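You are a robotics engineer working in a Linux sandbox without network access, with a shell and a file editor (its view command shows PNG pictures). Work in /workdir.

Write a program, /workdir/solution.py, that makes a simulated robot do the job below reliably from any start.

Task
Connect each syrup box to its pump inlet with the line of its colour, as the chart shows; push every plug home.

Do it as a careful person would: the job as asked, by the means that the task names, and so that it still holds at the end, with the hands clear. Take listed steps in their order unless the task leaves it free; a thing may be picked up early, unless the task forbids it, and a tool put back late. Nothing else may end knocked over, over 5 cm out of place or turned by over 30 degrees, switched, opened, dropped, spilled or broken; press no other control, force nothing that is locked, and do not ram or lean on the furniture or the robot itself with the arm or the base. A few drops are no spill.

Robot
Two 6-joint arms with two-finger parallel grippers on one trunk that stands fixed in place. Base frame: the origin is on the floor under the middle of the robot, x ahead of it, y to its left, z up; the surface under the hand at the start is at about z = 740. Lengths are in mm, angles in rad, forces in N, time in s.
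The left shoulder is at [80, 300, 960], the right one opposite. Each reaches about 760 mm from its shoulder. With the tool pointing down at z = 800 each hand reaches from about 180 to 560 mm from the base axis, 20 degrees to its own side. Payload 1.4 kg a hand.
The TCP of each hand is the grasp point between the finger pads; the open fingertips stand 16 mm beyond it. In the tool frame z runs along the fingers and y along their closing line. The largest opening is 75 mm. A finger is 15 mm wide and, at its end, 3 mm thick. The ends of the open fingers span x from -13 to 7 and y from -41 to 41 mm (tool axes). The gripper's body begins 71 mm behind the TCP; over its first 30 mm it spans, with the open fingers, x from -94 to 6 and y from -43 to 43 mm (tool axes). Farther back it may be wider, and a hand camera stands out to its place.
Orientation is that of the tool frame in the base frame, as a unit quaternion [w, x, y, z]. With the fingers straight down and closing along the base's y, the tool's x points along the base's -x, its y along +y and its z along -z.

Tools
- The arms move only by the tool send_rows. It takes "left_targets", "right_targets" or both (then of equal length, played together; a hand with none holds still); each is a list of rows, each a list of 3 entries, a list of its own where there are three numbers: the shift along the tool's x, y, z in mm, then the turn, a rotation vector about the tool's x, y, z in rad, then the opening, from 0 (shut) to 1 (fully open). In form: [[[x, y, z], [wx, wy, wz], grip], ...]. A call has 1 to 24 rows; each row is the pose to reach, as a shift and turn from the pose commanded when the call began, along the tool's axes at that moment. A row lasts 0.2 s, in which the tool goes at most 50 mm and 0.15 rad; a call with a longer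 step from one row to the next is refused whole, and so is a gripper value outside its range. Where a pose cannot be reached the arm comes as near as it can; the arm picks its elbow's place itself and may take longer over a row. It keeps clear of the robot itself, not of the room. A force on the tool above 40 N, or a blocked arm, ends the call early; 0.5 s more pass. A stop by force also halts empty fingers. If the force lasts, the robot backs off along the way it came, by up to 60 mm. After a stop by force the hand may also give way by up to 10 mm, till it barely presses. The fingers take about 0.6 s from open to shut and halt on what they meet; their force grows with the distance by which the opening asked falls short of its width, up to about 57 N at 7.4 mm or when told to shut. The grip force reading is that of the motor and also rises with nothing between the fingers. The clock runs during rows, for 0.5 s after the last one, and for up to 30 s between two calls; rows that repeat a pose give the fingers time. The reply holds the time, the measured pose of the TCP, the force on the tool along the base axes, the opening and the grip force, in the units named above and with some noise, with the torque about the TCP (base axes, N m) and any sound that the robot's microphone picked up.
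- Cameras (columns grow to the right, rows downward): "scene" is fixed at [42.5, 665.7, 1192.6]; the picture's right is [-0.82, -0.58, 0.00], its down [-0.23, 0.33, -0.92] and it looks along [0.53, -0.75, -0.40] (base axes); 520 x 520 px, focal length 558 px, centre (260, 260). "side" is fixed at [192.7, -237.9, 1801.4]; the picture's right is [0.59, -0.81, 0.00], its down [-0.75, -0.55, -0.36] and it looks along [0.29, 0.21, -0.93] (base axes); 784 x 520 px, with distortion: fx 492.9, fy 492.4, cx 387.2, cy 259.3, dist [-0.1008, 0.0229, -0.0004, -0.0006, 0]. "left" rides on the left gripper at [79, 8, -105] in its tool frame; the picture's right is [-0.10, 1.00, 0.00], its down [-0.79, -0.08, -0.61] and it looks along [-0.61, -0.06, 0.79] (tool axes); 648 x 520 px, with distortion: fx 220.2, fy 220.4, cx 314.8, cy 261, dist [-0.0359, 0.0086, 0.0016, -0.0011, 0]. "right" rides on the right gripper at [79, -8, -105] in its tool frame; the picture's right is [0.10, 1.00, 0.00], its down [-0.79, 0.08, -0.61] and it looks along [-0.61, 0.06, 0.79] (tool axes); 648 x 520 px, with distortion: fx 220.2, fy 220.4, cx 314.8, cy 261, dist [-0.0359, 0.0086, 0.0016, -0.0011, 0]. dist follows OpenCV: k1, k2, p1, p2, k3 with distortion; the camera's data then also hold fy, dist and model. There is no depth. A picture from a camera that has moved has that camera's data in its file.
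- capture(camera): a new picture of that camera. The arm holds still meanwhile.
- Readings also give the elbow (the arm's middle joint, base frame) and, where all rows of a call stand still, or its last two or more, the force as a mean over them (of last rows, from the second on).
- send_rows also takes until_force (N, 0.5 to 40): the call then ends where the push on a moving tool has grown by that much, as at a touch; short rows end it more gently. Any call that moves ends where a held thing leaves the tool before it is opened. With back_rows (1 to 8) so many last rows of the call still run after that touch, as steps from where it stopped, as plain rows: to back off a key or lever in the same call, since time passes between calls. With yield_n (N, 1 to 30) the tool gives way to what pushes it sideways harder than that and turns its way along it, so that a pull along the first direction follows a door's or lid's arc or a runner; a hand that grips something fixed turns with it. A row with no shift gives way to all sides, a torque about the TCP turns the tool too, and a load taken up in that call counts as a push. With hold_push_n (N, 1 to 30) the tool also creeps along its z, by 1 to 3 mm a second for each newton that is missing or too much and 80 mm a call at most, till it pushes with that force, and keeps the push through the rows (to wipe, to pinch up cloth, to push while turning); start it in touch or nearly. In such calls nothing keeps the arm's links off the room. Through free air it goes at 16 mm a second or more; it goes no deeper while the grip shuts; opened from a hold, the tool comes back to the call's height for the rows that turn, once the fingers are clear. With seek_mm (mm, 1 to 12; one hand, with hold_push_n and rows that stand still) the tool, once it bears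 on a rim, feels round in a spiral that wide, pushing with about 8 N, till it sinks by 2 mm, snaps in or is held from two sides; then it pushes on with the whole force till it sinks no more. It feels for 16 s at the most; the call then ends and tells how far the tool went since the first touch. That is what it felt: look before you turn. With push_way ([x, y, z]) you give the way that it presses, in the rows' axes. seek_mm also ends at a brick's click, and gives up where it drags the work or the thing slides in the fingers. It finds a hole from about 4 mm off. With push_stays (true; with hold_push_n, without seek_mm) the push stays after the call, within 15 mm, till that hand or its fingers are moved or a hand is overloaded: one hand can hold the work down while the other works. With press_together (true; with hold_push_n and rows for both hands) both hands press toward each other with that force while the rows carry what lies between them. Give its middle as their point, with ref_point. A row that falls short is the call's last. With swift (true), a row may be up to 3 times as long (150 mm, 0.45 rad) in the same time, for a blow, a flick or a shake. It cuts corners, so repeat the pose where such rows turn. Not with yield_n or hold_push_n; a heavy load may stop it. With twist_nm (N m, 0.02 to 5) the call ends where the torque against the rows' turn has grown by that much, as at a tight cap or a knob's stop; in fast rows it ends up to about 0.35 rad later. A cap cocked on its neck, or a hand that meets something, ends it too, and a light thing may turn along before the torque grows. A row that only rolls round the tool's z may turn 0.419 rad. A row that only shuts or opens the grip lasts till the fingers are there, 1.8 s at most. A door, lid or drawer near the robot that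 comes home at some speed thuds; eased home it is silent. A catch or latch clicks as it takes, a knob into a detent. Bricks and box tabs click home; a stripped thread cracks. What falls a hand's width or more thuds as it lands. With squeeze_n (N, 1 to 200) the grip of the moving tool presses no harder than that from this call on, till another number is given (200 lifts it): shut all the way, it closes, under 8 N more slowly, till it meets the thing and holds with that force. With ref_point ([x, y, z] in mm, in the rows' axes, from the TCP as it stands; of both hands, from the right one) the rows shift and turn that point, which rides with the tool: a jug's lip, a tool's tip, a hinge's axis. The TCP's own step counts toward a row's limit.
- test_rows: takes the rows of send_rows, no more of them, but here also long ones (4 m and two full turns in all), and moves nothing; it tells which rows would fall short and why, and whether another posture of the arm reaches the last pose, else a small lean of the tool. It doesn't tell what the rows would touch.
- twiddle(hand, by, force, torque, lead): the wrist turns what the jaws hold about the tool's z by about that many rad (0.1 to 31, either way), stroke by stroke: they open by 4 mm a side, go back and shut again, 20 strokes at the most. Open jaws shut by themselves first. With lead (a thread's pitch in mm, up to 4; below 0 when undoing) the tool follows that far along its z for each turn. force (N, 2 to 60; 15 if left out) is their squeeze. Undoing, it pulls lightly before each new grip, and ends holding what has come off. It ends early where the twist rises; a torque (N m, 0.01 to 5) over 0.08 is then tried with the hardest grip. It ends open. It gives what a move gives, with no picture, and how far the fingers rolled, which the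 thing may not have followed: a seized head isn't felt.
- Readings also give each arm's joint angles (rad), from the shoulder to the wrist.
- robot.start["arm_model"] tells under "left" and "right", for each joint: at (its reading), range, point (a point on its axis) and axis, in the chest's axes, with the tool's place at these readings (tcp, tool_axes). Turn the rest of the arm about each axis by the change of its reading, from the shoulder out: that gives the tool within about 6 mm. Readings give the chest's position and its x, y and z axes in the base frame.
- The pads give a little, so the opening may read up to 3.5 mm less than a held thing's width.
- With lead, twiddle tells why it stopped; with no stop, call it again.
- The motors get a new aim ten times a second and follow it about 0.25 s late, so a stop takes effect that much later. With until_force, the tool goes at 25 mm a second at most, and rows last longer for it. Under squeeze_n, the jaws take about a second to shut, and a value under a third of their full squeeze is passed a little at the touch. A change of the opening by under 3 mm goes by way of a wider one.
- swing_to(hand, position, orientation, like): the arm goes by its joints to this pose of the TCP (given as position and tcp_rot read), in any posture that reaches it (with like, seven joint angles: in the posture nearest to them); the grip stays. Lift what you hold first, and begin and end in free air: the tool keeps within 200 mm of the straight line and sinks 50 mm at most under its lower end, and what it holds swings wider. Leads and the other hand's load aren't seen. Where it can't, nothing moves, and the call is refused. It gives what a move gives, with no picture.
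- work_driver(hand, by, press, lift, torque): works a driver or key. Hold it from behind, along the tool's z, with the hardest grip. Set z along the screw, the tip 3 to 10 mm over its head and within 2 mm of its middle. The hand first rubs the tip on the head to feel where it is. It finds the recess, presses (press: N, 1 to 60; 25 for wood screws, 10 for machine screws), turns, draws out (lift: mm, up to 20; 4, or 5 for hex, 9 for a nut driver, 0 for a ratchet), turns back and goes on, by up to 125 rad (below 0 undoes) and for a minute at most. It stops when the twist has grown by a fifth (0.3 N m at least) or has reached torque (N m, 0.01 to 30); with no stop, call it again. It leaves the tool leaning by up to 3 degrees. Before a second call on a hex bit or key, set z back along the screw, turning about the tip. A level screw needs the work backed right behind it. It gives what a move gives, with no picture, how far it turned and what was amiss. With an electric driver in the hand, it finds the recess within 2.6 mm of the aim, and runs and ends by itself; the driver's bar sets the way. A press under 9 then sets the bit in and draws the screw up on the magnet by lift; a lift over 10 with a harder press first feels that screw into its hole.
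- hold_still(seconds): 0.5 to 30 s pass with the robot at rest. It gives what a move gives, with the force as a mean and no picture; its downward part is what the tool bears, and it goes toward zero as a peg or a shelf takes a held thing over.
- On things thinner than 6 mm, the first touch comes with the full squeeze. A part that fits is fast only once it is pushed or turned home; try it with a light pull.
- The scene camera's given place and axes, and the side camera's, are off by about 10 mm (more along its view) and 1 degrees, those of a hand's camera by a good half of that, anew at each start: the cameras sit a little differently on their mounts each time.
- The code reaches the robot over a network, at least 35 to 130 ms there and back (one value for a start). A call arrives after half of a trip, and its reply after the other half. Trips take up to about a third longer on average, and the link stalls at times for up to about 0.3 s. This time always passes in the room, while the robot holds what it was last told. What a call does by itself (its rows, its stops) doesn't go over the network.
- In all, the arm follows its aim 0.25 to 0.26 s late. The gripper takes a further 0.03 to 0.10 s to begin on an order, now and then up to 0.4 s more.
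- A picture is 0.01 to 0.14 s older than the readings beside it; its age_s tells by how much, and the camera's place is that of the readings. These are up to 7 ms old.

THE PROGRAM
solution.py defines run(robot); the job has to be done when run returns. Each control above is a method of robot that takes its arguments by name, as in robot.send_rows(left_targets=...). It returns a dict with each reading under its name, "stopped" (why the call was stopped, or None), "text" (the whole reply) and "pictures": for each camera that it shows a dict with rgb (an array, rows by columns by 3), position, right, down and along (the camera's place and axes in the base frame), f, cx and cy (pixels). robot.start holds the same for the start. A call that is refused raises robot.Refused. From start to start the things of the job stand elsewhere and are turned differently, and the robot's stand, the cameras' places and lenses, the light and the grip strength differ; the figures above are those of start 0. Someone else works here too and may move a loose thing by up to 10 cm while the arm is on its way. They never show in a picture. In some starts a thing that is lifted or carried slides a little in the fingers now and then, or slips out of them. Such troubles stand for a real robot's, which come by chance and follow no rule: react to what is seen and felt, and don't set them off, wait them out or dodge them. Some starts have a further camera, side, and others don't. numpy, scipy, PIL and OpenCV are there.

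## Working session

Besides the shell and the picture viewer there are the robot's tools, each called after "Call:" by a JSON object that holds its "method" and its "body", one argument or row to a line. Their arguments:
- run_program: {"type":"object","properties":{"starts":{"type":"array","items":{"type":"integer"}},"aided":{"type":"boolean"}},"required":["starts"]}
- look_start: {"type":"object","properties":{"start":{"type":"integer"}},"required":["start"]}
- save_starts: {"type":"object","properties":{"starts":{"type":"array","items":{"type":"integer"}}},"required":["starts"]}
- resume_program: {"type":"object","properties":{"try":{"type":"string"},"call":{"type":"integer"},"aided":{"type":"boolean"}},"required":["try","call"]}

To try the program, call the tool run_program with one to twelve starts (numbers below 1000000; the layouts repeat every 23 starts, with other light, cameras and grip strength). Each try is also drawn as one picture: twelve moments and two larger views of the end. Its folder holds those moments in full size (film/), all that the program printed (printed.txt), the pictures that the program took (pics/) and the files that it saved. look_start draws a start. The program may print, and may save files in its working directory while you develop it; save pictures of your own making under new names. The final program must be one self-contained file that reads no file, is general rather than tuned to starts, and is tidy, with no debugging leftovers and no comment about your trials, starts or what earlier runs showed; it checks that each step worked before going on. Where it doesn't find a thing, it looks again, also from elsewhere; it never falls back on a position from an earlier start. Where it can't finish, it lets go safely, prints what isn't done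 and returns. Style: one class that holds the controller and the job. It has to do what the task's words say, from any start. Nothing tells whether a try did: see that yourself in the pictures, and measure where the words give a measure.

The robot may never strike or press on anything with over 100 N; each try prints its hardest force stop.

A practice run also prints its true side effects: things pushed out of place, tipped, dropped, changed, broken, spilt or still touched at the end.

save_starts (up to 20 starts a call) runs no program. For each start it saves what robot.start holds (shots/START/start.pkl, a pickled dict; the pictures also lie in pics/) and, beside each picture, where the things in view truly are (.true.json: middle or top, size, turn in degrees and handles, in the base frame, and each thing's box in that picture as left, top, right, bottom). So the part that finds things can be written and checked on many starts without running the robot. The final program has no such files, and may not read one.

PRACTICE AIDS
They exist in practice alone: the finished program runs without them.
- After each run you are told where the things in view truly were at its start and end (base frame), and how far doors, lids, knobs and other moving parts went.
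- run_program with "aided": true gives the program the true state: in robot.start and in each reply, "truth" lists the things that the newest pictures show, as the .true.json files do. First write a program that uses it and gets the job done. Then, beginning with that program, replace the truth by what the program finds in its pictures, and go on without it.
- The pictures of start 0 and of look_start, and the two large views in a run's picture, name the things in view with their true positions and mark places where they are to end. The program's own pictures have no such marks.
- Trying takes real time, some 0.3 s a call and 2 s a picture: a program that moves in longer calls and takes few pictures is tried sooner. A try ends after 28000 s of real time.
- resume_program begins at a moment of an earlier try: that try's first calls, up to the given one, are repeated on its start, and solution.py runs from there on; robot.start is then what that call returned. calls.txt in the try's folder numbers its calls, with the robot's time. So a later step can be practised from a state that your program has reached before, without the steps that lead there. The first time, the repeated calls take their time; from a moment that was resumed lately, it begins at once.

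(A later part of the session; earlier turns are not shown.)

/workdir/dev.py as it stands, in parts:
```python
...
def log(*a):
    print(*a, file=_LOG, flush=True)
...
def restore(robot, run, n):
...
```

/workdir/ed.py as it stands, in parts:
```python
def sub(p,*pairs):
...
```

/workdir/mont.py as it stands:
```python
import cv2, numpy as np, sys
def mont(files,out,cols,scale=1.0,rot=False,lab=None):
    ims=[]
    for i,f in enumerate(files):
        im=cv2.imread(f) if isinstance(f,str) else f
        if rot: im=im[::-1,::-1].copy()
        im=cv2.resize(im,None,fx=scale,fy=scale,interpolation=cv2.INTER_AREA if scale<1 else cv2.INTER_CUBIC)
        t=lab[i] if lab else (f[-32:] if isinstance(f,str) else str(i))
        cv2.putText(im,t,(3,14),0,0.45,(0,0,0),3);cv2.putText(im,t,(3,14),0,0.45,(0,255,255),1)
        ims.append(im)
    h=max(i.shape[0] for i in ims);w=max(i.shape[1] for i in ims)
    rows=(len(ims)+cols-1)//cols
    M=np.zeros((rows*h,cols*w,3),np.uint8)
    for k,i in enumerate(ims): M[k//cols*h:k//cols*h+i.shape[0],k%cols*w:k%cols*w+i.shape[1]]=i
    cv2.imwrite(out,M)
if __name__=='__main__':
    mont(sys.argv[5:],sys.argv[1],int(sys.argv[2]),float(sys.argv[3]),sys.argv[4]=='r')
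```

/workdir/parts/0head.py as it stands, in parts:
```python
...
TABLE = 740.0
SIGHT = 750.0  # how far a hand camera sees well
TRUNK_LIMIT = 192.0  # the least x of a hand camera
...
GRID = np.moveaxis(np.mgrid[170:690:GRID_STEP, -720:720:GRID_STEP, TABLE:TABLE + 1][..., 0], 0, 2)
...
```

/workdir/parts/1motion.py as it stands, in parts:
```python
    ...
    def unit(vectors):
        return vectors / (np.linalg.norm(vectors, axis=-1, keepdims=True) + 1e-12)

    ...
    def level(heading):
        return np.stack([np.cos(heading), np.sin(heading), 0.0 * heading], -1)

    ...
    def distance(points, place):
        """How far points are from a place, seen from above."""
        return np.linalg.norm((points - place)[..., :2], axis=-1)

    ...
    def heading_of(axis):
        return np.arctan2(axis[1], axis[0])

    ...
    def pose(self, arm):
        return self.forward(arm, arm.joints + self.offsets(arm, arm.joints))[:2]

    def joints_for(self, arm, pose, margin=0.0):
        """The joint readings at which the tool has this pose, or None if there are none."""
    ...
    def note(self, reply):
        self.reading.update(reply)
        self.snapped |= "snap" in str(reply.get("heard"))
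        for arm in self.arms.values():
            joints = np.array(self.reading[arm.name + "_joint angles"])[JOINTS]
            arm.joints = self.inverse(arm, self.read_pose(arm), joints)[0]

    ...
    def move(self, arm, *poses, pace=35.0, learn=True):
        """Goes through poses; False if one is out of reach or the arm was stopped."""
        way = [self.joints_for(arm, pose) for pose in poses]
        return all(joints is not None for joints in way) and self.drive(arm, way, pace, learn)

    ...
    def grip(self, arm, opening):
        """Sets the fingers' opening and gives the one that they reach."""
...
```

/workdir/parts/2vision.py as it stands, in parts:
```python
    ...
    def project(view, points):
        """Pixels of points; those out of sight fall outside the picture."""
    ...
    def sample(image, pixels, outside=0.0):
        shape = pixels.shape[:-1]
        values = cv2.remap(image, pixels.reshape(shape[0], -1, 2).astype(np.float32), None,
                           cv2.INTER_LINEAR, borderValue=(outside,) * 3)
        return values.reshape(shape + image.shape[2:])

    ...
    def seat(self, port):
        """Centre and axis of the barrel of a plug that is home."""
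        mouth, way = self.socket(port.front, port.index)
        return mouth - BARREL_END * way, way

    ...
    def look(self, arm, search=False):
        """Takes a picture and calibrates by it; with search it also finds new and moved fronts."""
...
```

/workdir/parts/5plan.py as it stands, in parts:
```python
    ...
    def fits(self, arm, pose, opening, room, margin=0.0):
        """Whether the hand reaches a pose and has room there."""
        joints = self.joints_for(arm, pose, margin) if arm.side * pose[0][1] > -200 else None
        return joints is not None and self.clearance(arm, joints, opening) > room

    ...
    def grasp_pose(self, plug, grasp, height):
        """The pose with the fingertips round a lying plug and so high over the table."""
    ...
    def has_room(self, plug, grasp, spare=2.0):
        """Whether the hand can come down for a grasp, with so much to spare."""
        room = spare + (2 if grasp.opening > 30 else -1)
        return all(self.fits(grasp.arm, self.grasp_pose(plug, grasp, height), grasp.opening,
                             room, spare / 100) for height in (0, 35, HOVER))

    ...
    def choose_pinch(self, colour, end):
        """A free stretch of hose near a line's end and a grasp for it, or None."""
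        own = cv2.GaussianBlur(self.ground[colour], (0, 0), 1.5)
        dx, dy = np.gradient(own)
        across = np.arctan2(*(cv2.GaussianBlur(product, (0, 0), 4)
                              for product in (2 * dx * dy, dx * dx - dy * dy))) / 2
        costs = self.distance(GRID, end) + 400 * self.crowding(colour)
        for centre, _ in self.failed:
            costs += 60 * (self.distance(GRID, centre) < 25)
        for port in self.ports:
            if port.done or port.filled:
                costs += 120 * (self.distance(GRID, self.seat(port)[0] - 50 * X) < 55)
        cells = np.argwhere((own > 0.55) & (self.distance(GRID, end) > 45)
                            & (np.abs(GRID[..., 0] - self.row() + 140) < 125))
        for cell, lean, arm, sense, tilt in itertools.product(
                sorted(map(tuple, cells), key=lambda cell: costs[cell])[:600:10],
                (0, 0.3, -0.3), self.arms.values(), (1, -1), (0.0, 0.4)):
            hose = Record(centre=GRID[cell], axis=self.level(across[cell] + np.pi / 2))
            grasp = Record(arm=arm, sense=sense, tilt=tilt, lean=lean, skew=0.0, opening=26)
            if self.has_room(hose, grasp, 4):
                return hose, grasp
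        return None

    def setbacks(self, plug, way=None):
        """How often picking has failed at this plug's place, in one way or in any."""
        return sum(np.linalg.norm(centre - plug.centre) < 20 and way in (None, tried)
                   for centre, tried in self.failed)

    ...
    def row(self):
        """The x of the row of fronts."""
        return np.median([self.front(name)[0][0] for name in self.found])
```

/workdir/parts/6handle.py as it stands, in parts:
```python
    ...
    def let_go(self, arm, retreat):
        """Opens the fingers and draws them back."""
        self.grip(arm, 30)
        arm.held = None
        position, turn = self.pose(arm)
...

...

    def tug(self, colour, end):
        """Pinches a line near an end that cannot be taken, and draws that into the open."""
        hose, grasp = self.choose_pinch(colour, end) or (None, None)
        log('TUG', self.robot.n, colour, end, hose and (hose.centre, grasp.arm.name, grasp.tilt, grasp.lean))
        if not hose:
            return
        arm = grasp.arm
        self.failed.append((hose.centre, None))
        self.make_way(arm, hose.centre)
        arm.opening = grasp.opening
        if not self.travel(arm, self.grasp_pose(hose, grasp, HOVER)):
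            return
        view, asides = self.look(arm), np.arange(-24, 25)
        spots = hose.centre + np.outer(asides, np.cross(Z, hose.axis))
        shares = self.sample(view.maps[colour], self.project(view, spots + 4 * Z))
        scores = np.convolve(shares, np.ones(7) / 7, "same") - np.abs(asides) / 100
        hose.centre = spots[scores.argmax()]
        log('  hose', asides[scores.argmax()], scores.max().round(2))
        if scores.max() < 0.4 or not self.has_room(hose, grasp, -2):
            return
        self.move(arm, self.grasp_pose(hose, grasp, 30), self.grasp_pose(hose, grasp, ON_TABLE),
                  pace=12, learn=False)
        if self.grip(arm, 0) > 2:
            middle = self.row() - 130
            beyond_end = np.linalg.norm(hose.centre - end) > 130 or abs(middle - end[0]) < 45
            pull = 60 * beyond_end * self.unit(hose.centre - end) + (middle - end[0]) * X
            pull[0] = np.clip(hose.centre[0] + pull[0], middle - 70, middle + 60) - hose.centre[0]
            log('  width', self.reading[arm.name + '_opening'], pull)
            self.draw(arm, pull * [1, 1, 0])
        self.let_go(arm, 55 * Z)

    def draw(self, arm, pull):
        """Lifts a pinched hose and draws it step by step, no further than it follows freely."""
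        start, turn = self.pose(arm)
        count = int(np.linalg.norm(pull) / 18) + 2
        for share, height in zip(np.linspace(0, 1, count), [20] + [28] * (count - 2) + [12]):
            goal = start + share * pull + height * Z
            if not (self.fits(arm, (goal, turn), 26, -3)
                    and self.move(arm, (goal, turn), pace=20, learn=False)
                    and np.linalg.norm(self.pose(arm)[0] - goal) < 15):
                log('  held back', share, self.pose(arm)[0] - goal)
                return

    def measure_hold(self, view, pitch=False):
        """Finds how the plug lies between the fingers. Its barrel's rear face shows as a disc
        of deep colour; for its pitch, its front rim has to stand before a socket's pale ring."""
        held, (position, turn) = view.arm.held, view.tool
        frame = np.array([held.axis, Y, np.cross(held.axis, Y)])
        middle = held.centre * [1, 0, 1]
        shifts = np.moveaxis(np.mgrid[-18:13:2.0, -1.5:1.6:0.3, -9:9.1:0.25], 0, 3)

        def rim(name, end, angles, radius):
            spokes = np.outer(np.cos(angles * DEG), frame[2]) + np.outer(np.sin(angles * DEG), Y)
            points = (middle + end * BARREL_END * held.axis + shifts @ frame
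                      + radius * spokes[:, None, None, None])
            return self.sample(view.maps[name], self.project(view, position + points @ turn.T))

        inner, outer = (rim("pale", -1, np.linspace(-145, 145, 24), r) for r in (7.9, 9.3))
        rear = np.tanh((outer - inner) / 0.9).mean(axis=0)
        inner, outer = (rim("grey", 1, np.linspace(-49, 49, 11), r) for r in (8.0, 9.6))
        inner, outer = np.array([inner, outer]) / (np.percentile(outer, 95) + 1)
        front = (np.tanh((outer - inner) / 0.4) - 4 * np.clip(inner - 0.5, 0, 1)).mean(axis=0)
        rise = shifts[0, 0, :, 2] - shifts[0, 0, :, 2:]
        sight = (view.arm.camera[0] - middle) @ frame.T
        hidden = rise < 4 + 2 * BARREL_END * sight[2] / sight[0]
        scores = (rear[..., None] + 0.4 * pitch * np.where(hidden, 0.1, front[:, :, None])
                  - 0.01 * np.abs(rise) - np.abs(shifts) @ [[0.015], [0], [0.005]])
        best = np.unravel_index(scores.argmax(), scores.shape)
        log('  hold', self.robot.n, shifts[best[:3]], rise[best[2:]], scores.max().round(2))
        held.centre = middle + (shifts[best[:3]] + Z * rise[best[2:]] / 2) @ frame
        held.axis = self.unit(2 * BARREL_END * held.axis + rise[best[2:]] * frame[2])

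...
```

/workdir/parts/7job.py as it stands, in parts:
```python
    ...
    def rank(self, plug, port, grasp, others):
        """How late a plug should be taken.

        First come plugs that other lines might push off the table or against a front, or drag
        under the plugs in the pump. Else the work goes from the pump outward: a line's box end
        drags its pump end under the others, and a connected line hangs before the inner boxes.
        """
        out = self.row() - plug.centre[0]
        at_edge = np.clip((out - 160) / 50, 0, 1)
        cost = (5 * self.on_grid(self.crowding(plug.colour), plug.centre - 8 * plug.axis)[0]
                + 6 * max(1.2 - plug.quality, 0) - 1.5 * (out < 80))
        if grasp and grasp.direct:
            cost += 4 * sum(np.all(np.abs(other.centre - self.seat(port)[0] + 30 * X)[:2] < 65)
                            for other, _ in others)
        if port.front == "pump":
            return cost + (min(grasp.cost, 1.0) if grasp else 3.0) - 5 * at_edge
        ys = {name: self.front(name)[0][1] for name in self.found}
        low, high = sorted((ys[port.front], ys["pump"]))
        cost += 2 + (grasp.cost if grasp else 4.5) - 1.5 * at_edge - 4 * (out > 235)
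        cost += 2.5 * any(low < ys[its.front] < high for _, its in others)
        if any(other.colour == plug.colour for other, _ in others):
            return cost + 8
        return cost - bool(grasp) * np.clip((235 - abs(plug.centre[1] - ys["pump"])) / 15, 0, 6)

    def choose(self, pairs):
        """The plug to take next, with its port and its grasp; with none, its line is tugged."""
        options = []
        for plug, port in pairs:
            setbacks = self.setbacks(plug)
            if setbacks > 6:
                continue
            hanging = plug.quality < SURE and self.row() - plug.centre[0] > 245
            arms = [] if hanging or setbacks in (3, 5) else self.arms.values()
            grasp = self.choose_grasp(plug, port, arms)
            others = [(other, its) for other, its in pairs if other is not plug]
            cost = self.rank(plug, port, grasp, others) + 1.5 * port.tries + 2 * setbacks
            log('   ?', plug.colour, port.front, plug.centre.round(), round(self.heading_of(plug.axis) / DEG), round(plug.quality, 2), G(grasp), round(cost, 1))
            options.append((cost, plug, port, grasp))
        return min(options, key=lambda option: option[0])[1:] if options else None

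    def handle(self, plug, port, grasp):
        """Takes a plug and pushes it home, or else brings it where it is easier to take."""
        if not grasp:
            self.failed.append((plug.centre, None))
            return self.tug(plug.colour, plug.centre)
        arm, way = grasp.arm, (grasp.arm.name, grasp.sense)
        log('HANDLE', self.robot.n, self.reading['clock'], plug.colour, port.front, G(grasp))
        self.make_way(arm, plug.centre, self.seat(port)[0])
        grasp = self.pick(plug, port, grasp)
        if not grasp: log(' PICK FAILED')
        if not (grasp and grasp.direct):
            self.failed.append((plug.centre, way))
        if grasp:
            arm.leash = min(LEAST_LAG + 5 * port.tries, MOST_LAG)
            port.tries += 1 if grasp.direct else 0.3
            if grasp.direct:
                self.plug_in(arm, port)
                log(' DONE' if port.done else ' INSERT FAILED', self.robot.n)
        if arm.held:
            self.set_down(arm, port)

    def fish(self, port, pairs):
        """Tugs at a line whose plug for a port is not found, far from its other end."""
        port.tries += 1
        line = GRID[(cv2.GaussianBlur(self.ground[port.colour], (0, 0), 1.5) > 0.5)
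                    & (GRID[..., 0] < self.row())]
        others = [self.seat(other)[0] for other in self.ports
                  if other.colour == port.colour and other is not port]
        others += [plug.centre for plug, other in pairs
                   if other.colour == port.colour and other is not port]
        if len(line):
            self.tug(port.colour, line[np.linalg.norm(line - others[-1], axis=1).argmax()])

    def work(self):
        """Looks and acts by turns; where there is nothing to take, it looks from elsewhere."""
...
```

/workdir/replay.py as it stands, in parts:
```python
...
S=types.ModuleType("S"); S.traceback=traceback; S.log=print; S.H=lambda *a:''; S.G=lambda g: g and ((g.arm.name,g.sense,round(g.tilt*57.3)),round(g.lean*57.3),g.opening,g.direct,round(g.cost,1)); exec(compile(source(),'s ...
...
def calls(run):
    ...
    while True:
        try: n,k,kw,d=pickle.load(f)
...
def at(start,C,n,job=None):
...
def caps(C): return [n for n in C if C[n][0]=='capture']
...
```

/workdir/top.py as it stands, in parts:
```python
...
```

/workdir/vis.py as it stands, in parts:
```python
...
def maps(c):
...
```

View /workdir/tmp/a.jpg

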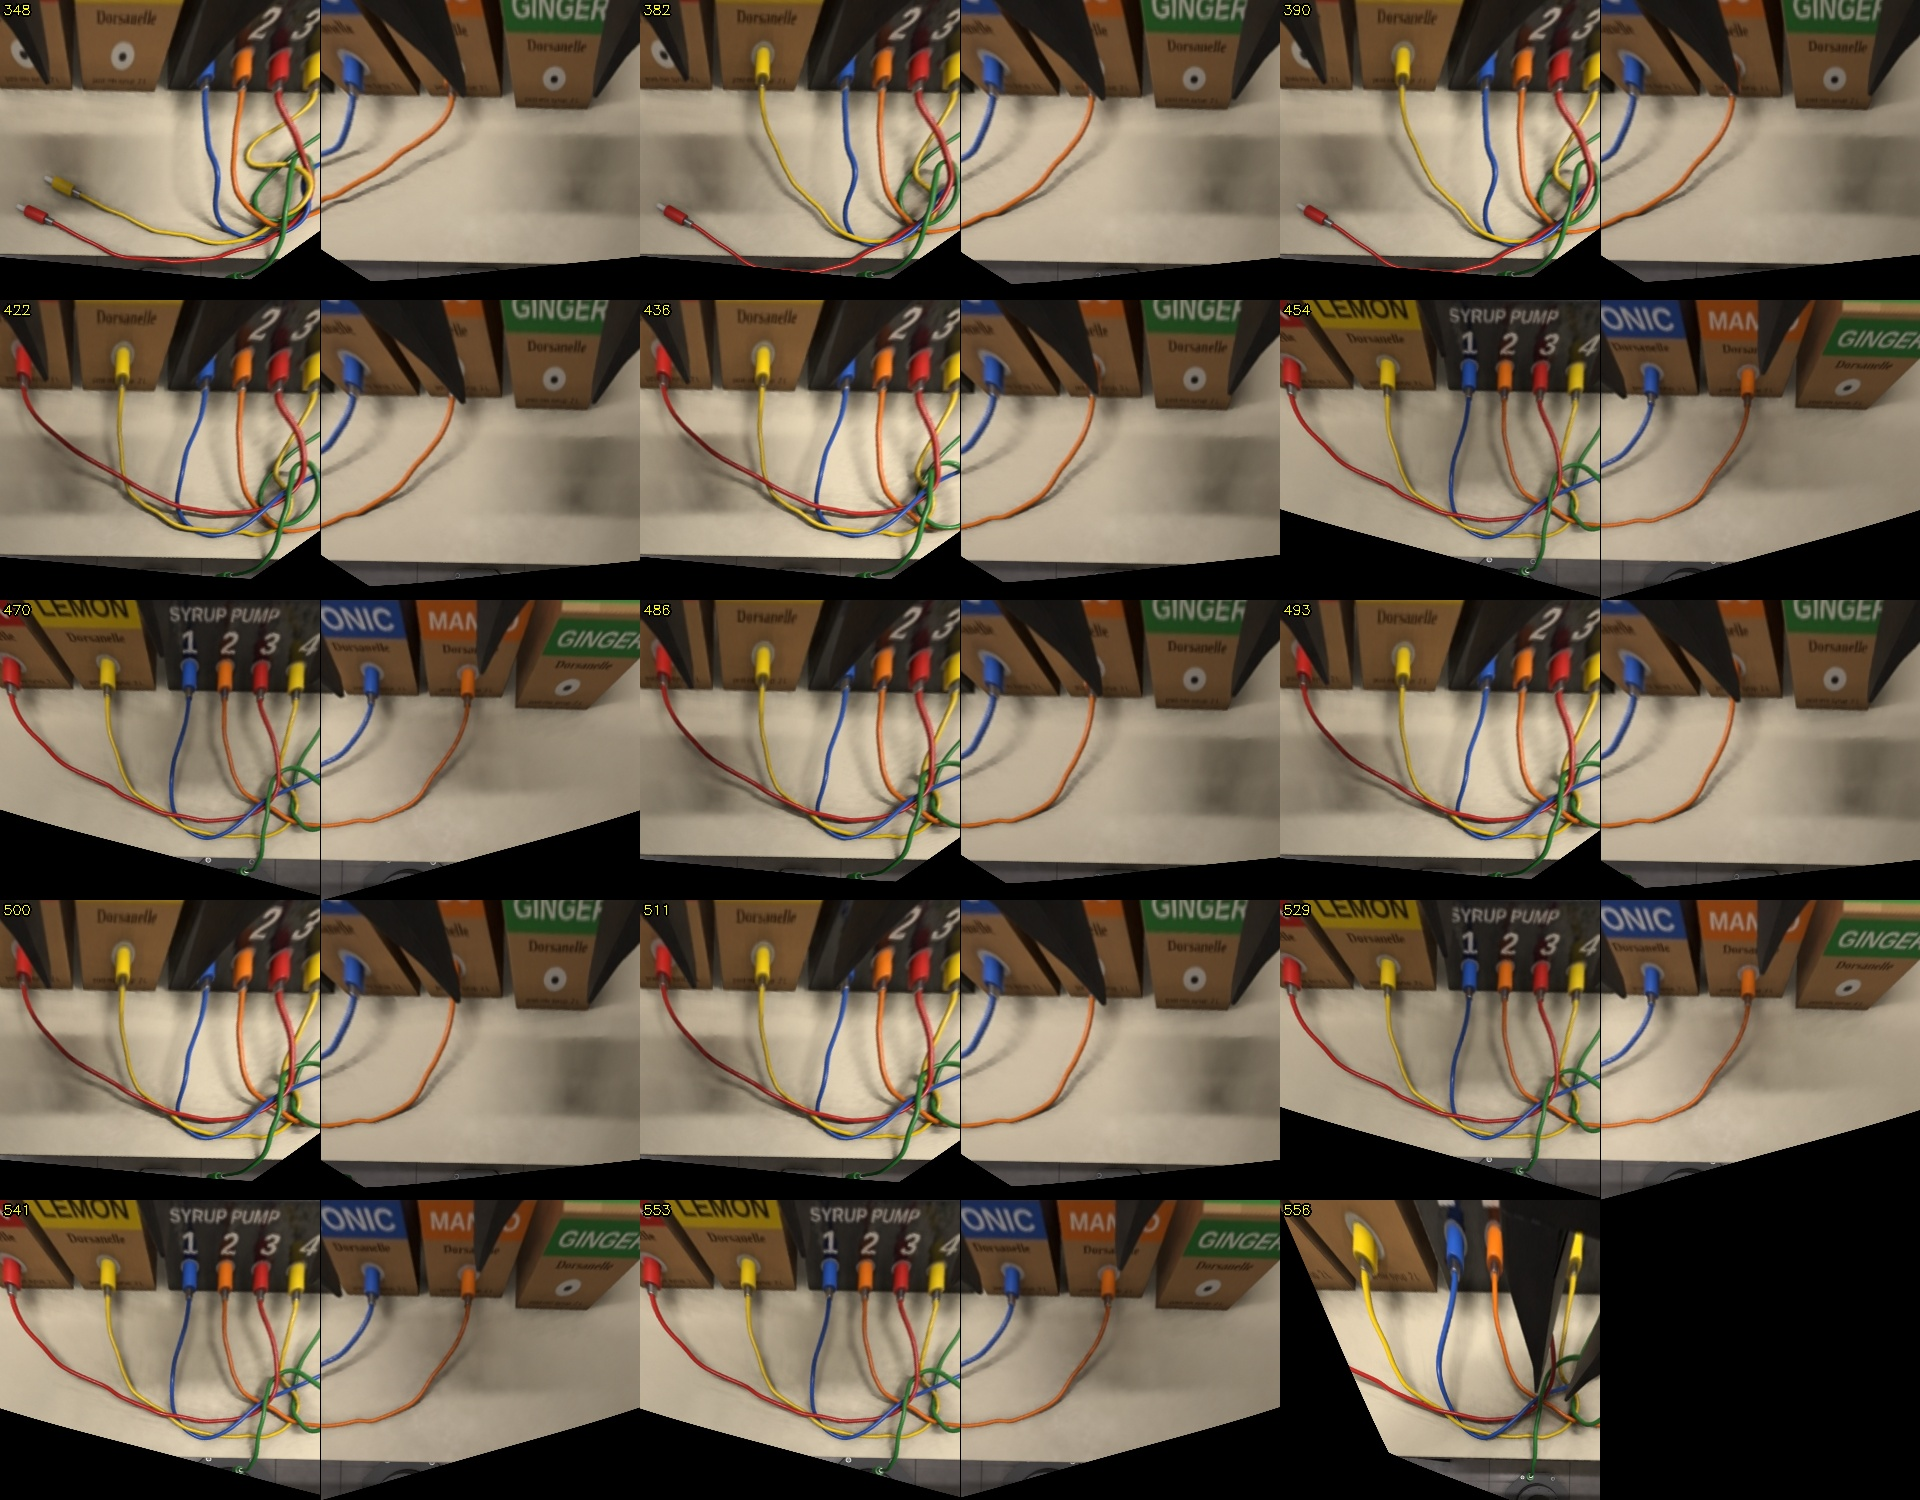

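```bash
cd /workdir && ./lg.sh 024_start61 "HANDLE 348" 8; cat > /tmp/p.py <<'E'
from ed import sub
sub('0head.py',
'''SIGHT = 750.0''','''EDGE = 240.0  # about how far the table reaches out before the fronts
SIGHT = 750.0''')
sub('5plan.py',
'''        cells = np.argwhere((own > 0.55) & (self.distance(GRID, end) > 45)
                            & (np.abs(GRID[..., 0] - self.row() + 140) < 125))
''','''        out = self.row() - GRID[..., 0]
        cells = np.argwhere((own > 0.55) & (self.distance(GRID, end) > 45)
                            & (out > 15) & (out < EDGE - 5))
''')
sub('7job.py','self.row() - plug.centre[0] > 245','self.row() - plug.centre[0] > EDGE','(out > 235)','(out > EDGE - 5)')
sub('6handle.py',
('''        if self.grip(arm, 0) > 2:
            middle''','    def measure_hold'),
'''        if self.grip(arm, 0) > 2:
            log('  width', self.reading[arm.name + '_opening'], self.haul(hose.centre, end, port)[-1])
            self.draw(arm, self.haul(hose.centre, end, port))
        self.let_go(arm, 55 * Z)

    def draw(self, arm, corners):
        """Draws a pinched hose on step by step, no further than it follows, and lays it down."""
        start, turn = self.pose(arm)
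        for shift in np.vstack([np.linspace(a, b, int(np.linalg.norm(b - a) / 20) + 2)[1:]
                                for a, b in zip([0 * Z, *corners], corners)]):
            if not (self.fits(arm, (start + shift, turn), 26, -3)
                    and self.move(arm, (start + shift, turn), pace=20, learn=False)
                    and np.linalg.norm(self.pose(arm)[0] - start - shift) < 15):
                log('  held back', shift, self.pose(arm)[0] - start - shift)
                break
        low = np.r_[self.pose(arm)[0][:2], start[2] + 15], turn
        if self.fits(arm, low, 26, -3):
            self.move(arm, low, pace=15, learn=False)

''',
'''    def tug(self, colour, end):''','''    def tug(self, port, end):''',
'self.choose_pinch(colour, end)','self.choose_pinch(port.colour, end)',
"log('TUG', self.robot.n, colour,","log('TUG', self.robot.n, port.colour,",
'''self.sample(view.maps[colour], self.project(view, spots + 4 * Z))''','''self.sample(view.maps[port.colour], self.project(view, spots + 4 * Z))''')
sub('7job.py','self.tug(plug.colour, plug.centre)','self.tug(port, plug.centre)','self.tug(port.colour, line[','self.tug(port, line[')
sub('5plan.py','''    def setbacks(''','''    def haul(self, pinch, end, port):
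        """Corners of the way, counted from a pinch, that brings a line's end into the open."""
        middle = self.row() - 130
        if self.row() - end[0] > EDGE:  # it hangs down, and is lifted over the other lines
            aside = np.sign(self.seat(port)[0][1] - pinch[1]) * Y
            inward = (middle - pinch[0]) * X
            return [170 * Z, 170 * Z + 0.8 * inward + 170 * aside, 30 * Z + inward + 100 * aside]
        beyond_end = np.linalg.norm(pinch - end) > 130 or abs(middle - end[0]) < 45
        goal = pinch + 60 * beyond_end * self.unit(pinch - end) + (middle - end[0]) * X
        return [20 * Z, [np.clip(goal[0], middle - 70, middle + 60), goal[1], TABLE + 28] - pinch]

    def setbacks(''')
E
python3 /tmp/p.py; cat > e14.py <<'E'
def run(robot):
    r,j=restore(robot,'024_start61',454)
    for p in j.ports: p.guesses=3
    try:
        global TIME_LIMIT
        TIME_LIMIT=j.reading['clock']+260
        j.work()
    except Exception: log(traceback.format_exc())
    log('END',j.reading['clock'],[(p.colour,p.front) for p in j.ports if not p.done])
E
./mk.sh e14.py; head -3 runs/024_start61/calls.txt;  grep -n "^ *45[2-5]" runs/024_start61/calls.txt | cut -c1-120
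```

```text
HANDLE 348 510.6 yellow yellow ('left', 1, 42) lean0 sk0 o33 direct 0.0
 look_for 350 0.14 [(array([0.6 , 0.94, -0.47]), 64, (1.31), (0.77))]#354 STOPPED stopped in row 1 (left hand): the force on the tool passed its limit at 40 N (the readings are from after the stop); the commanded pose is now the measured one
 clasp 357 ('left', 1, 42) lean0 sk0 o33 direct 0.0 -3.0 [-0.19 -2. 3.24] width 16.5
 present 363 True [505.78 301.8 -0.03] held [-8.07 0. 17.19] 43.0
 hold 363 [0. 0. 0.] 0.0 0.61
 gap 11 366 True [-9.93 0.46 3.61] [0.59 0.11 2.68 1.38 -0.66 -0.96]
 gap 5 368 True [-6.08 -0.24 0.84] [0.93 -0.78 -0.57 6.59 -0.43 -0.56]
 hold 368 [0. 0. 0.] -0.25 0.94
1 0.8 s swing_to
2 3.0 s send_rows
3 3.8 s swing_to
452:452 671.8 s capture
453:453 674.2 s send_rows
454:454 674.2 s capture
455:455 676.9 s send_rows
```

Call:
{"method": "resume_program", "body": {
  "try": "024_start61",
  "call": 454
}}

```text
start 61: the program ran to its end; ended at 937 s after 158 calls; force stops 1, the hardest at 40 N; side effects: none; picture: runs/025_start61/film.png
truly, at the start (base frame, mm): red line middle [312.0, 140.0, 745.0]; red plug middle [303.0, 440.0, 749.0], turned 176.0 degrees; red plug middle [364.0, -156.0, 749.0], turned 7.0 degrees; yellow line middle [472.0, -41.0, 745.0]; yellow plug middle [468.0, 260.0, 749.0], turned 0.0 degrees; yellow plug middle [449.0, -340.0, 749.0], turned 171.0 degrees; blue line middle [354.0, 143.0, 744.0]; blue plug middle [395.0, 441.0, 749.0], turned -10.0 degrees; blue plug middle [294.0, -151.0, 749.0], turned 174.0 degrees; orange line middle [456.0, 95.0, 744.0]; orange plug middle [453.0, 397.0, 749.0], turned 180.0 degrees; orange plug middle [484.0, -205.0, 749.0], turned 4.0 degrees; green line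 middle [298.0, 45.0, 745.0]; green plug middle [278.0, 346.0, 749.0], turned 6.0 degrees; green plug middle [327.0, -255.0, 749.0], turned -178.0 degrees; syrup pump unit middle [570.0, 112.0, 800.0], turned -90.0 degrees
truly, at the end (base frame, mm): red line middle [366.0, 222.0, 774.0]; red plug middle [483.0, 434.0, 785.0], turned 90.0 degrees; red plug middle [483.0, 112.0, 785.0], turned 90.0 degrees; yellow line middle [343.0, 162.0, 761.0]; yellow plug middle [483.0, 310.0, 785.0], turned 90.0 degrees; yellow plug middle [483.0, 66.0, 785.0], turned 89.0 degrees; blue line middle [356.0, 105.0, 771.0]; blue plug middle [483.0, 205.0, 785.0], turned -89.0 degrees; blue plug middle [483.0, -85.0, 785.0], turned -91.0 degrees; orange line middle [354.0, -17.0, 761.0]; orange plug middle [483.0, 158.0, 785.0], turned 90.0 degrees; orange plug middle [483.0, -210.0, 785.0], turned 91.0 degrees; green line middle [279.0, 91.0, 679.0]; green plug middle [483.0, 21.0, 785.0], turned -108.0 degrees; green plug middle [223.0, 100.0, 430.0], turned -10.0 degrees; ginger syrup box middle [555.0, -341.0, 807.0], turned -90.0 degrees
```

```bash
cd /workdir; python3 sm.py '025*'; grep "? green" runs/025_start61/log.txt; python3 top.py 025_start61 344 700; grep -h -B1 -A1 "passed its limit" runs/0{18,19,20,23}*/log.txt | cut -c1-150
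```

```text
== runs/025_start61 
 TUG 458 green [222. 168. 740.] (array([268., 94., 740.]), 'left', 0.0, 0) hose -6 0.84 width 4.4 [ 99.36 -100. 30. ] held back [ 55.64 -119. 170. ] [-9.11 19.75 0.05] ;
485 gre>B l 1 -5 relay 4.1 L-none(489) h14.0 w4.1^ PICK FAILED ;
505 gre>B r 1 10 sk-26 o39 relay 4.2 L-none(509) h23.0 w4.1 PICK FAILED ;
521 gre>B r -1 25 relay 4.0 L h10.0 w5.8^ PICK FAILED TUG 535 green [228. 176. 740.] (array([272., 68., 740.]), 'left', 0.0, 0) hose -17 0.72 width 6.6 [ 89.83 -100. 30. ] held back [ 50.3 -119. 170. ] [-8.18 20.85 2.02] TUG 574 green [ 222. -130. 740.] (array([316., 102., 740.]), 'left', 0.0, 0) hose -7 0.77 width 6.1 [ 51.03 -100. 30. ] held back [ 0. 0. 132.22] [ 16.2 -12.56 -10.28] TUG 601 green [234. 226. 740.] (array([294., 80., 740.]), 'left', 0.0, 0) hose 0 0.0 END 936.5 [('green', 'green')] ;
   ? green green [379.  91. 749.] 31 0.74 ('right', 1, 42) lean0 sk0 o33 direct 2.5 3.8
   ? green green [310.  36. 749.] -170 0.76 ('left', 1, -5) lean0 sk0 o33 relay 4.1 5.7
   ? green green [302.  32. 749.] -167 0.85 ('right', 1, 10) lean0 sk-26 o39 relay 4.2 6.7
   ? green green [302.  39. 749.] -133 0.89 ('right', -1, 25) lean0 sk0 o33 relay 4.0 8.7
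   ? green green [304.  42. 749.] -139 0.86 None 17.2
 look_for 264 0.14 [(array([-0.02, -0.46, -0.45]), -30, np.float64(1.47), np.float64(0.98))]
#267 STOPPED stopped in row 1 (right hand): the force on the tool passed its limit at 40 N (the readings are from after the stop); the commanded pose 
  clasp 270 ('right', 1, 40) lean0 sk0 o33 direct 0.0 -3.0 [-3.4  -1.23  3.34] width 16.3
--
  clasp 330 ('left', 1, 40) lean0 sk-13 o29 direct 2.9 5.5 [ 0.12  1.37 -1.1 ] width 17.8
#332 STOPPED stopped in row 4 (left hand): the force on the tool passed its limit at 40 N (the readings are from after the stop); the commanded pose i
 INSERT FAILED 334
--
   F 10.0 [ 4.1   0.56 -0.42] [0.0, -0.4, -1.0] False
#424 STOPPED stopped in row 6 (left hand): the force on the tool passed its limit at 40 N (the readings are from after the stop); the commanded pose i
#424   ~ heard: snap
--
   F 18.0 [11.71  0.28  1.34] [-6.0, -0.1, 3.7] False
#382 STOPPED stopped in row 6 (right hand): the force on the tool passed its limit at 42 N (the readings are from after the stop); the commanded pose 
   hard 384 [-0.4, -0.2, 1.0] [-26.05, -2.33, -0.96] [-2.9  -1.27  1.51] [-0.27  1.52  0.38]
   F 22.0 [ 8.63 -1.04  0.87] [-1.0, -0.5, -0.2] False
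#386 STOPPED stopped in row 6 (right hand): the force on the tool passed its limit at 40 N (the readings are from after the stop); the commanded pose 
   hard 388 [-1.5, -0.1, 2.2] [-26.05, -2.33, -0.96] [-2.65 -1.49  3.07] [-0.26  3.7   0.36]
--
   F 18.0 [ 6.57 -0.69  3.07] [-5.1, -3.5, 3.6] False
#54 STOPPED stopped in row 6 (right hand): the force on the tool passed its limit at 40 N (the readings are from after the stop); the commanded pose i
   hard 56 [-0.6, -0.5, 1.1] [-28.03, -9.56, -0.31] [-4.44  1.43  3.04] [-1.89  3.17  0.24]
--
  hold 266 [0.   0.3  0.25] 8.75 0.64
#267 STOPPED stopped in row 6 (right hand): the force on the tool passed its limit at 40 N (the readings are from after the stop); the commanded pose 
 INSERT FAILED 270
--
   F 22.0 [11.33  3.6   0.5 ] [-2.9, 1.7, 3.6] False
#456 STOPPED stopped in row 8 (right hand): the force on the tool passed its limit at 40 N (the readings are from after the stop); the commanded pose 
   hard 458 [-2.7, 1.3, 4.8] [-37.44, 7.77, 9.58] [ 0.5  -0.04  1.4 ] [ 2.75  6.1  -1.12]
--
 look_for 333 0.14 [(array([ 0.19, -0.  , -0.17]), -29, np.float64(1.41), np.float64(0.85))]
#336 STOPPED stopped in row 1 (right hand): the force on the tool passed its limit at 40 N (the readings are from after the stop); the commanded pose 
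  clasp 339 ('right', 1, 40) lean0 sk0 o33 direct 0.0 -3.0 [-1.26 -1.29  3.5 ] width 16.6
--
   F 18.0 [12.18 -0.25  1.65] [-2.5, -0.7, 3.1] False
#86 STOPPED stopped in row 5 (right hand): the force on the tool passed its limit at 42 N (the readings are from after the stop); the commanded pose i
   hard 88 [-0.6, -0.4, 1.0] [-26.44, -5.64, 0.17] [-1.99  1.68  0.66] [-1.4   1.22 -0.54]
   F 22.0 [9.51 1.63 1.56] [-0.8, -0.8, 0.2] False
#90 STOPPED stopped in row 5 (right hand): the force on the tool passed its limit at 42 N (the readings are from after the stop); the commanded pose i
   hard 92 [-0.9, 0.6, 1.1] [-26.44, -5.64, 0.17] [-0.31  2.24  0.79] [-1.93  1.75 -0.7 ]
--
   F 18.0 [ 7.89 -0.5   2.02] [-4.8, -2.3, 3.8] False
#135 STOPPED stopped in row 6 (right hand): the force on the tool passed its limit at 40 N (the readings are from after the stop); the commanded pose 
   hard 137 [-0.7, -0.3, 0.5] [-27.07, -5.6, 0.35] [-4.52 -0.32  3.13] [-0.72  3.41  0.83]
--
 look_for 269 0.14 [(array([ 0.12, -2.78,  0.2 ]), -52, np.float64(1.38), np.float64(0.9))]
#273 STOPPED stopped in row 1 (right hand): the force on the tool passed its limit at 40 N (the readings are from after the stop); the commanded pose 
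  clasp 276 ('right', 1, 40) lean0 sk0 o33 direct 0.0 -3.0 [ 0.5  -0.32  3.74] width 16.5
--
   F 22.0 [12.03  0.14 -2.31] [-2.0, 0.9, 4.1] False
#327 STOPPED stopped in row 8 (right hand): the force on the tool passed its limit at 40 N (the readings are from after the stop); the commanded pose 
#327   ~ heard: snap
--
   F 18.0 [ 7.6  -0.19  1.02] [-4.9, 4.2, 3.1] False
#198 STOPPED stopped in row 6 (left hand): the force on the tool passed its limit at 40 N (the readings are from after the stop); the commanded pose i
   hard 200 [-1.3, 2.0, -1.0] [-37.44, 13.69, 0.93] [-5.   -4.07  0.32] [0.39 1.51 0.8 ]
--
   F 22.0 [16.68  2.55 -0.84] [-1.1, 0.1, 3.0] False
#393 STOPPED stopped in row 7 (left hand): the force on the tool passed its limit at 41 N (the readings are from after the stop); the commanded pose i
   hard 395 [-1.1, -0.4, 0.5] [-35.03, -4.26, 8.92] [-0.83  2.55  1.29] [-0.72  5.68 -0.06]
--
   F 22.0 [4.01 1.32 9.45] [0.1, 0.7, 0.5] False
#60 STOPPED stopped in row 9 (left hand): the force on the tool passed its limit at 40 N (the readings are from after the stop); the commanded pose is
   hard 62 [-1.4, -0.1, 0.4] [-40.53, 4.96, 2.38] [ 6.18  1.56 13.16] [ 3.8   3.86 -2.59]
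--
   F 18.0 [12.16 -1.1   1.55] [-7.2, -0.9, 4.7] False
#401 STOPPED stopped in row 6 (right hand): the force on the tool passed its limit at 41 N (the readings are from after the stop); the commanded pose 
   hard 403 [0.9, -1.0, 0.5] [-26.33, -1.5, 0.74] [-2.27 -1.02  1.73] [-0.09  1.27  0.23]
   F 22.0 [ 9.63 -0.78  1.48] [0.0, -0.1, -0.1] False
#405 STOPPED stopped in row 6 (right hand): the force on the tool passed its limit at 42 N (the readings are from after the stop); the commanded pose 
   hard 407 [-1.5, -0.4, 1.6] [-26.33, -1.5, 0.74] [-2.35 -1.33  2.49] [-0.09  3.09  0.21]
--
   F 22.0 [ 9.38 -0.01  2.36] [-5.1, -0.2, 4.3] False
#216 STOPPED stopped in row 8 (right hand): the force on the tool passed its limit at 40 N (the readings are from after the stop); the commanded pose 
   hard 218 [-1.2, -1.4, 0.6] [-39.57, -3.97, 9.48] [-0.06  0.35  2.19] [-1.89  5.1   0.89]
--
  hoses 17.0
#533 STOPPED stopped in row 1 (left hand): the force on the tool passed its limit at 40 N (the readings are from after the stop); the commanded pose i
  clasp 536 ('left', 1, 10) lean-30 sk0 o26 relay 8.3 -3.0 [ 2.07 10.82  0.88] width 0.1
--
 look_for 601 0.2 [(array([20.8 , -9.4 , -0.14]), 26, np.float64(0.78), np.float64(0.17)), (array([-17.41,  20.59,  -0.12]), 123, np.float64(0.8), np.
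#602 STOPPED stopped in row 4 (left hand): the force on the tool passed its limit at 40 N (the readings are from after the stop); the commanded pose i
  not lowered [-17.47  -3.1   16.98]
```

View /workdir/tmp/a.jpg

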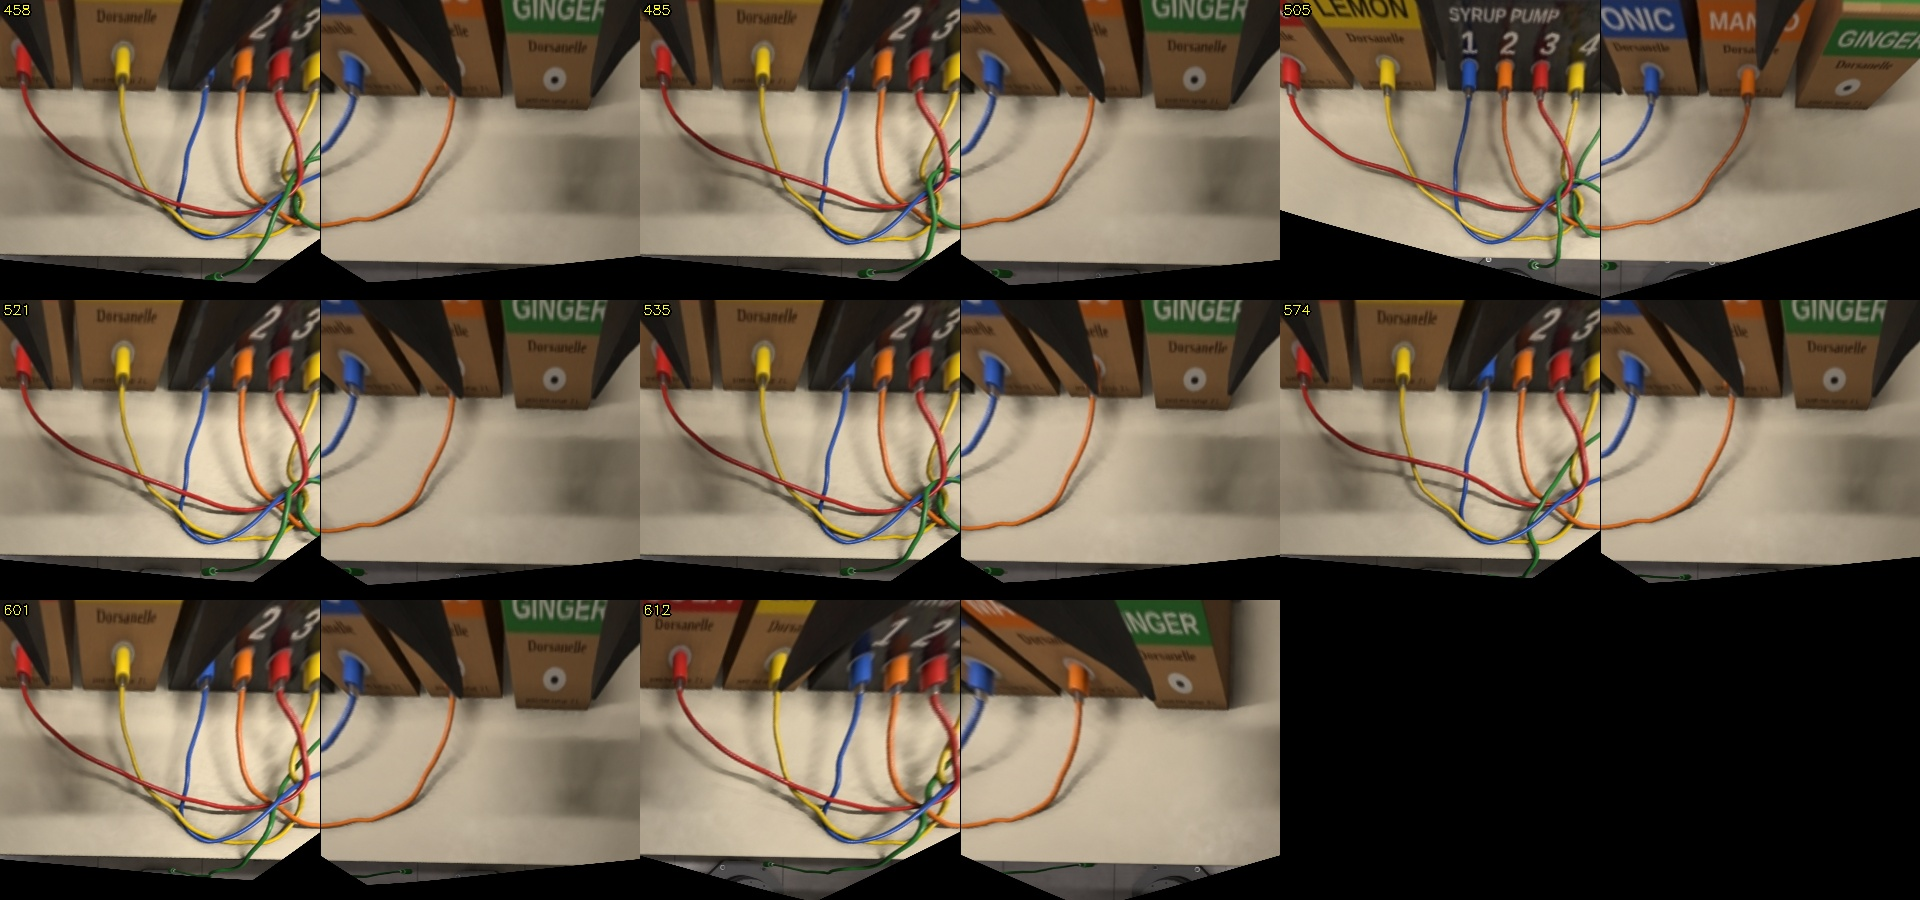

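```bash
cd /workdir && cat > /tmp/q.py <<'E'
from replay import *
s,C=calls('025_start61')
m=[k for k in caps(C) if 458<k<485]; print(m)
j,arm=at(s,C,m[0]); j.look(arm)
for k in range(m[0],m[1]):
    j.note(C[k][2]); P,R=j.pose(arm); print(k,P,arm.joints,round(j.heading_of(-R[:,0])/S.DEG),j.reading['left_opening'],j.reading['left_force'],j.joints_for(arm,(P+[9,-20,0],R)) is None)
print(arm.limits)
E
python3 /tmp/q.py
```

```text
[460, 483]
460 [277.81  90.59 833.1 ] [0.73 0.42 1.93 0.83 1.54 0.09] -38 26.4 [-1.6, 1.6, 0.5] False
461 [276.16  96.36 761.45] [0.72 0.59 2.02 0.59 1.53 0.07] -38 26.3 [-0.4, -1.9, 8.1] False
462 [278.66  99.63 761.06] [0.71 0.59 2.02 0.58 1.55 0.06] -38 4.4 [0.3, -0.3, 9.5] False
463 [276.44  99.39 778.35] [0.71 0.55 2.   0.66 1.53 0.06] -38 4.3 [-0.2, 0.7, -1.6] False
464 [277.83 101.74 796.09] [0.71 0.5  1.99 0.72 1.55 0.06] -38 4.3 [0.3, 0.8, -2.0] False
465 [277.2   99.88 815.28] [0.72 0.46 1.96 0.79 1.54 0.07] -38 4.3 [0.3, 0.8, -2.7] False
466 [278.06 101.08 833.9 ] [0.71 0.42 1.93 0.85 1.54 0.06] -38 4.3 [-1.3, -1.0, -1.7] False
467 [277.6  101.62 852.42] [0.71 0.38 1.9  0.92 1.55 0.06] -38 4.3 [-0.3, 0.0, -1.9] False
468 [278.08  99.97 871.82] [0.71 0.35 1.86 0.99 1.54 0.06] -38 4.3 [-0.2, 0.2, -2.2] False
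469 [279.48  99.82 890.15] [0.71 0.34 1.8  1.07 1.55 0.07] -38 4.3 [0.6, 0.4, -2.9] False
470 [278.51  99.71 909.94] [0.71 0.31 1.75 1.14 1.54 0.06] -38 4.3 [0.3, -0.9, -2.6] False
471 [279.66 100.34 927.4 ] [0.71 0.3  1.7  1.2  1.55 0.06] -38 4.3 [-0.2, 0.5, -2.5] False
472 [286.18  83.43 930.13] [0.73 0.36 1.61 1.23 1.55 0.08] -38 4.3 [-1.4, 3.6, -2.2] False
473 [293.79  66.02 930.52] [0.75 0.42 1.51 1.26 1.55 0.1 ] -38 4.3 [-2.8, 3.2, -1.6] False
474 [301.96  50.77 931.05] [0.77 0.49 1.41 1.3  1.55 0.11] -38 4.3 [-1.5, 2.9, -1.1] False
475 [310.09  33.08 931.33] [0.78 0.57 1.3  1.34 1.55 0.13] -38 4.3 [-2.6, 2.9, -1.0] False
476 [317.54  16.92 930.85] [0.8  0.64 1.18 1.38 1.55 0.15] -38 4.3 [-3.0, 3.6, -1.9] False
477 [325.19   0.39 931.11] [0.81 0.73 1.03 1.44 1.54 0.16] -38 4.3 [-2.9, 4.9, -1.9] True
478 [324.05  -2.93 779.94] [0.81 0.86 1.42 0.91 1.54 0.16] -38 4.3 [-0.3, -0.5, 1.1] False
479 [323.94  -3.32 779.12] [0.81 0.86 1.42 0.91 1.54 0.15] -39 30.1 [-0.3, -0.2, 1.5] False
480 [322.65  -1.32 829.35] [0.81 0.78 1.34 1.07 1.54 0.15] -39 30.1 [0.0, 0.9, -1.2] False
481 [342.41 321.05 926.45] [-0.1   0.02  2.01  0.92  1.51 -0.09] 0 30.1 [2.2, 0.7, 1.2] False
482 [342.4  321.05 926.77] [-0.1   0.02  2.01  0.92  1.51 -0.09] 0 74.6 [1.6, -0.2, 0.6] False
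[[-2.58 -1.54  0.03 -1.54  0.03 -2.06]
 [ 3.02  2.06  3.05  1.54  3.11  2.06]]
```

```bash
cd /workdir && cat > /tmp/p.py <<'E'
from ed import sub
sub('6handle.py',
('    def draw(self','    def measure_hold'),
'''    def draw(self, arm, corners):
        """Draws a pinched hose on step by step, no further than it follows, and lays it down.

        The higher the hand goes, the more it leans toward its shoulder.
        """
        start, turn = self.pose(arm)
        for shift in np.vstack([np.linspace(a, b, int(np.linalg.norm(b - a) / 20) + 2)[1:]
                                for a, b in zip([0 * Z, *corners], corners)]):
            lean = self.unit(np.cross(start + shift - arm.points[0], Z)) * max(shift[2] - 60, 0)
            pose = start + shift, self.turn(lean / 250) @ turn
            if not (self.fits(arm, pose, 26, -3) and self.move(arm, pose, pace=20, learn=False)
                    and np.linalg.norm(self.pose(arm)[0] - pose[0]) < 15):
                log('  held back', shift, self.pose(arm)[0] - pose[0])
                break
        low = np.r_[self.pose(arm)[0][:2], start[2] + 15], turn
        if self.fits(arm, low, 26, -3):
            self.move(arm, low, pace=15, learn=False)

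''')
sub('5plan.py','''            inward = (middle - pinch[0]) * X
            return [170 * Z, 170 * Z + 0.8 * inward + 170 * aside, 30 * Z + inward + 100 * aside]
''','''            top = (middle - pinch[0]) * X + 210 * Z
            return [60 * Z, top, top + 180 * aside, top + 110 * aside - 180 * Z]
''')
E
python3 /tmp/p.py; cat > /tmp/q.py <<'E'
from replay import *
s,C=calls('025_start61')
j,arm=at(s,C,460); j.look(arm)
for y in (-200,-100,0,100,200):
  for col in ('red','green'):
    port=[p for p in j.ports if p.front==col][0]; o=[]
    for h in (-40,0,40):
      for arm in j.arms.values():
        hose=S.Record(centre=np.array([275.,y,740]),axis=j.level(h*S.DEG)); g=S.Record(arm=arm,sense=1,tilt=0.,lean=0.,skew=0.,opening=26)
        if not j.has_room(hose,g,4): o.append(arm.name[0]+'-'); continue
        start,turn=j.grasp_pose(hose,g,0); c=j.haul(hose.centre,np.array([220,y,740]),port)
        W=np.vstack([np.linspace(a,b,int(np.linalg.norm(b-a)/20)+2)[1:] for a,b in zip([0*S.Z,*c],c)])
        ok=[j.fits(arm,(start+w,j.turn(j.unit(np.cross(start+w-arm.points[0],S.Z))*max(w[2]-60,0)/250)@turn),26,-3) for w in W]
        o.append(arm.name[0]+('ok' if all(ok) else '%d/%d'%(ok.index(False),len(ok))))
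    print(y,col,o)
E
python3 /tmp/q.py
```

```text
-200 red ['l-', 'rok', 'l-', 'rok', 'l-', 'rok']
-200 green ['l-', 'rok', 'l-', 'rok', 'l-', 'rok']
-100 red ['lok', 'rok', 'lok', 'rok', 'lok', 'rok']
-100 green ['l17/33', 'rok', 'l18/33', 'rok', 'l18/33', 'rok']
0 red ['lok', 'rok', 'lok', 'r27/33', 'lok', 'r24/33']
0 green ['l24/33', 'rok', 'l27/33', 'rok', 'lok', 'rok']
100 red ['lok', 'r18/33', 'lok', 'r18/33', 'lok', 'r17/33']
100 green ['lok', 'rok', 'lok', 'rok', 'lok', 'rok']
200 red ['lok', 'r-', 'l-', 'r-', 'lok', 'r-']
200 green ['lok', 'r-', 'l-', 'r-', 'lok', 'r-']
```

```bash
cd /workdir && cat > /tmp/p.py <<'E'
from ed import sub
sub('5plan.py','''        for cell, lean, arm, sense, tilt in itertools.product(
''','''        arms = sorted(self.arms.values(), key=lambda arm: -arm.side * end[1])
        for cell, lean, arm, sense, tilt in itertools.product(
''','(0, 0.3, -0.3), self.arms.values(), (1, -1)','(0, 0.3, -0.3), arms, (1, -1)')
E
python3 /tmp/p.py; ./mk.sh e14.py
```

```text
(no output)
```

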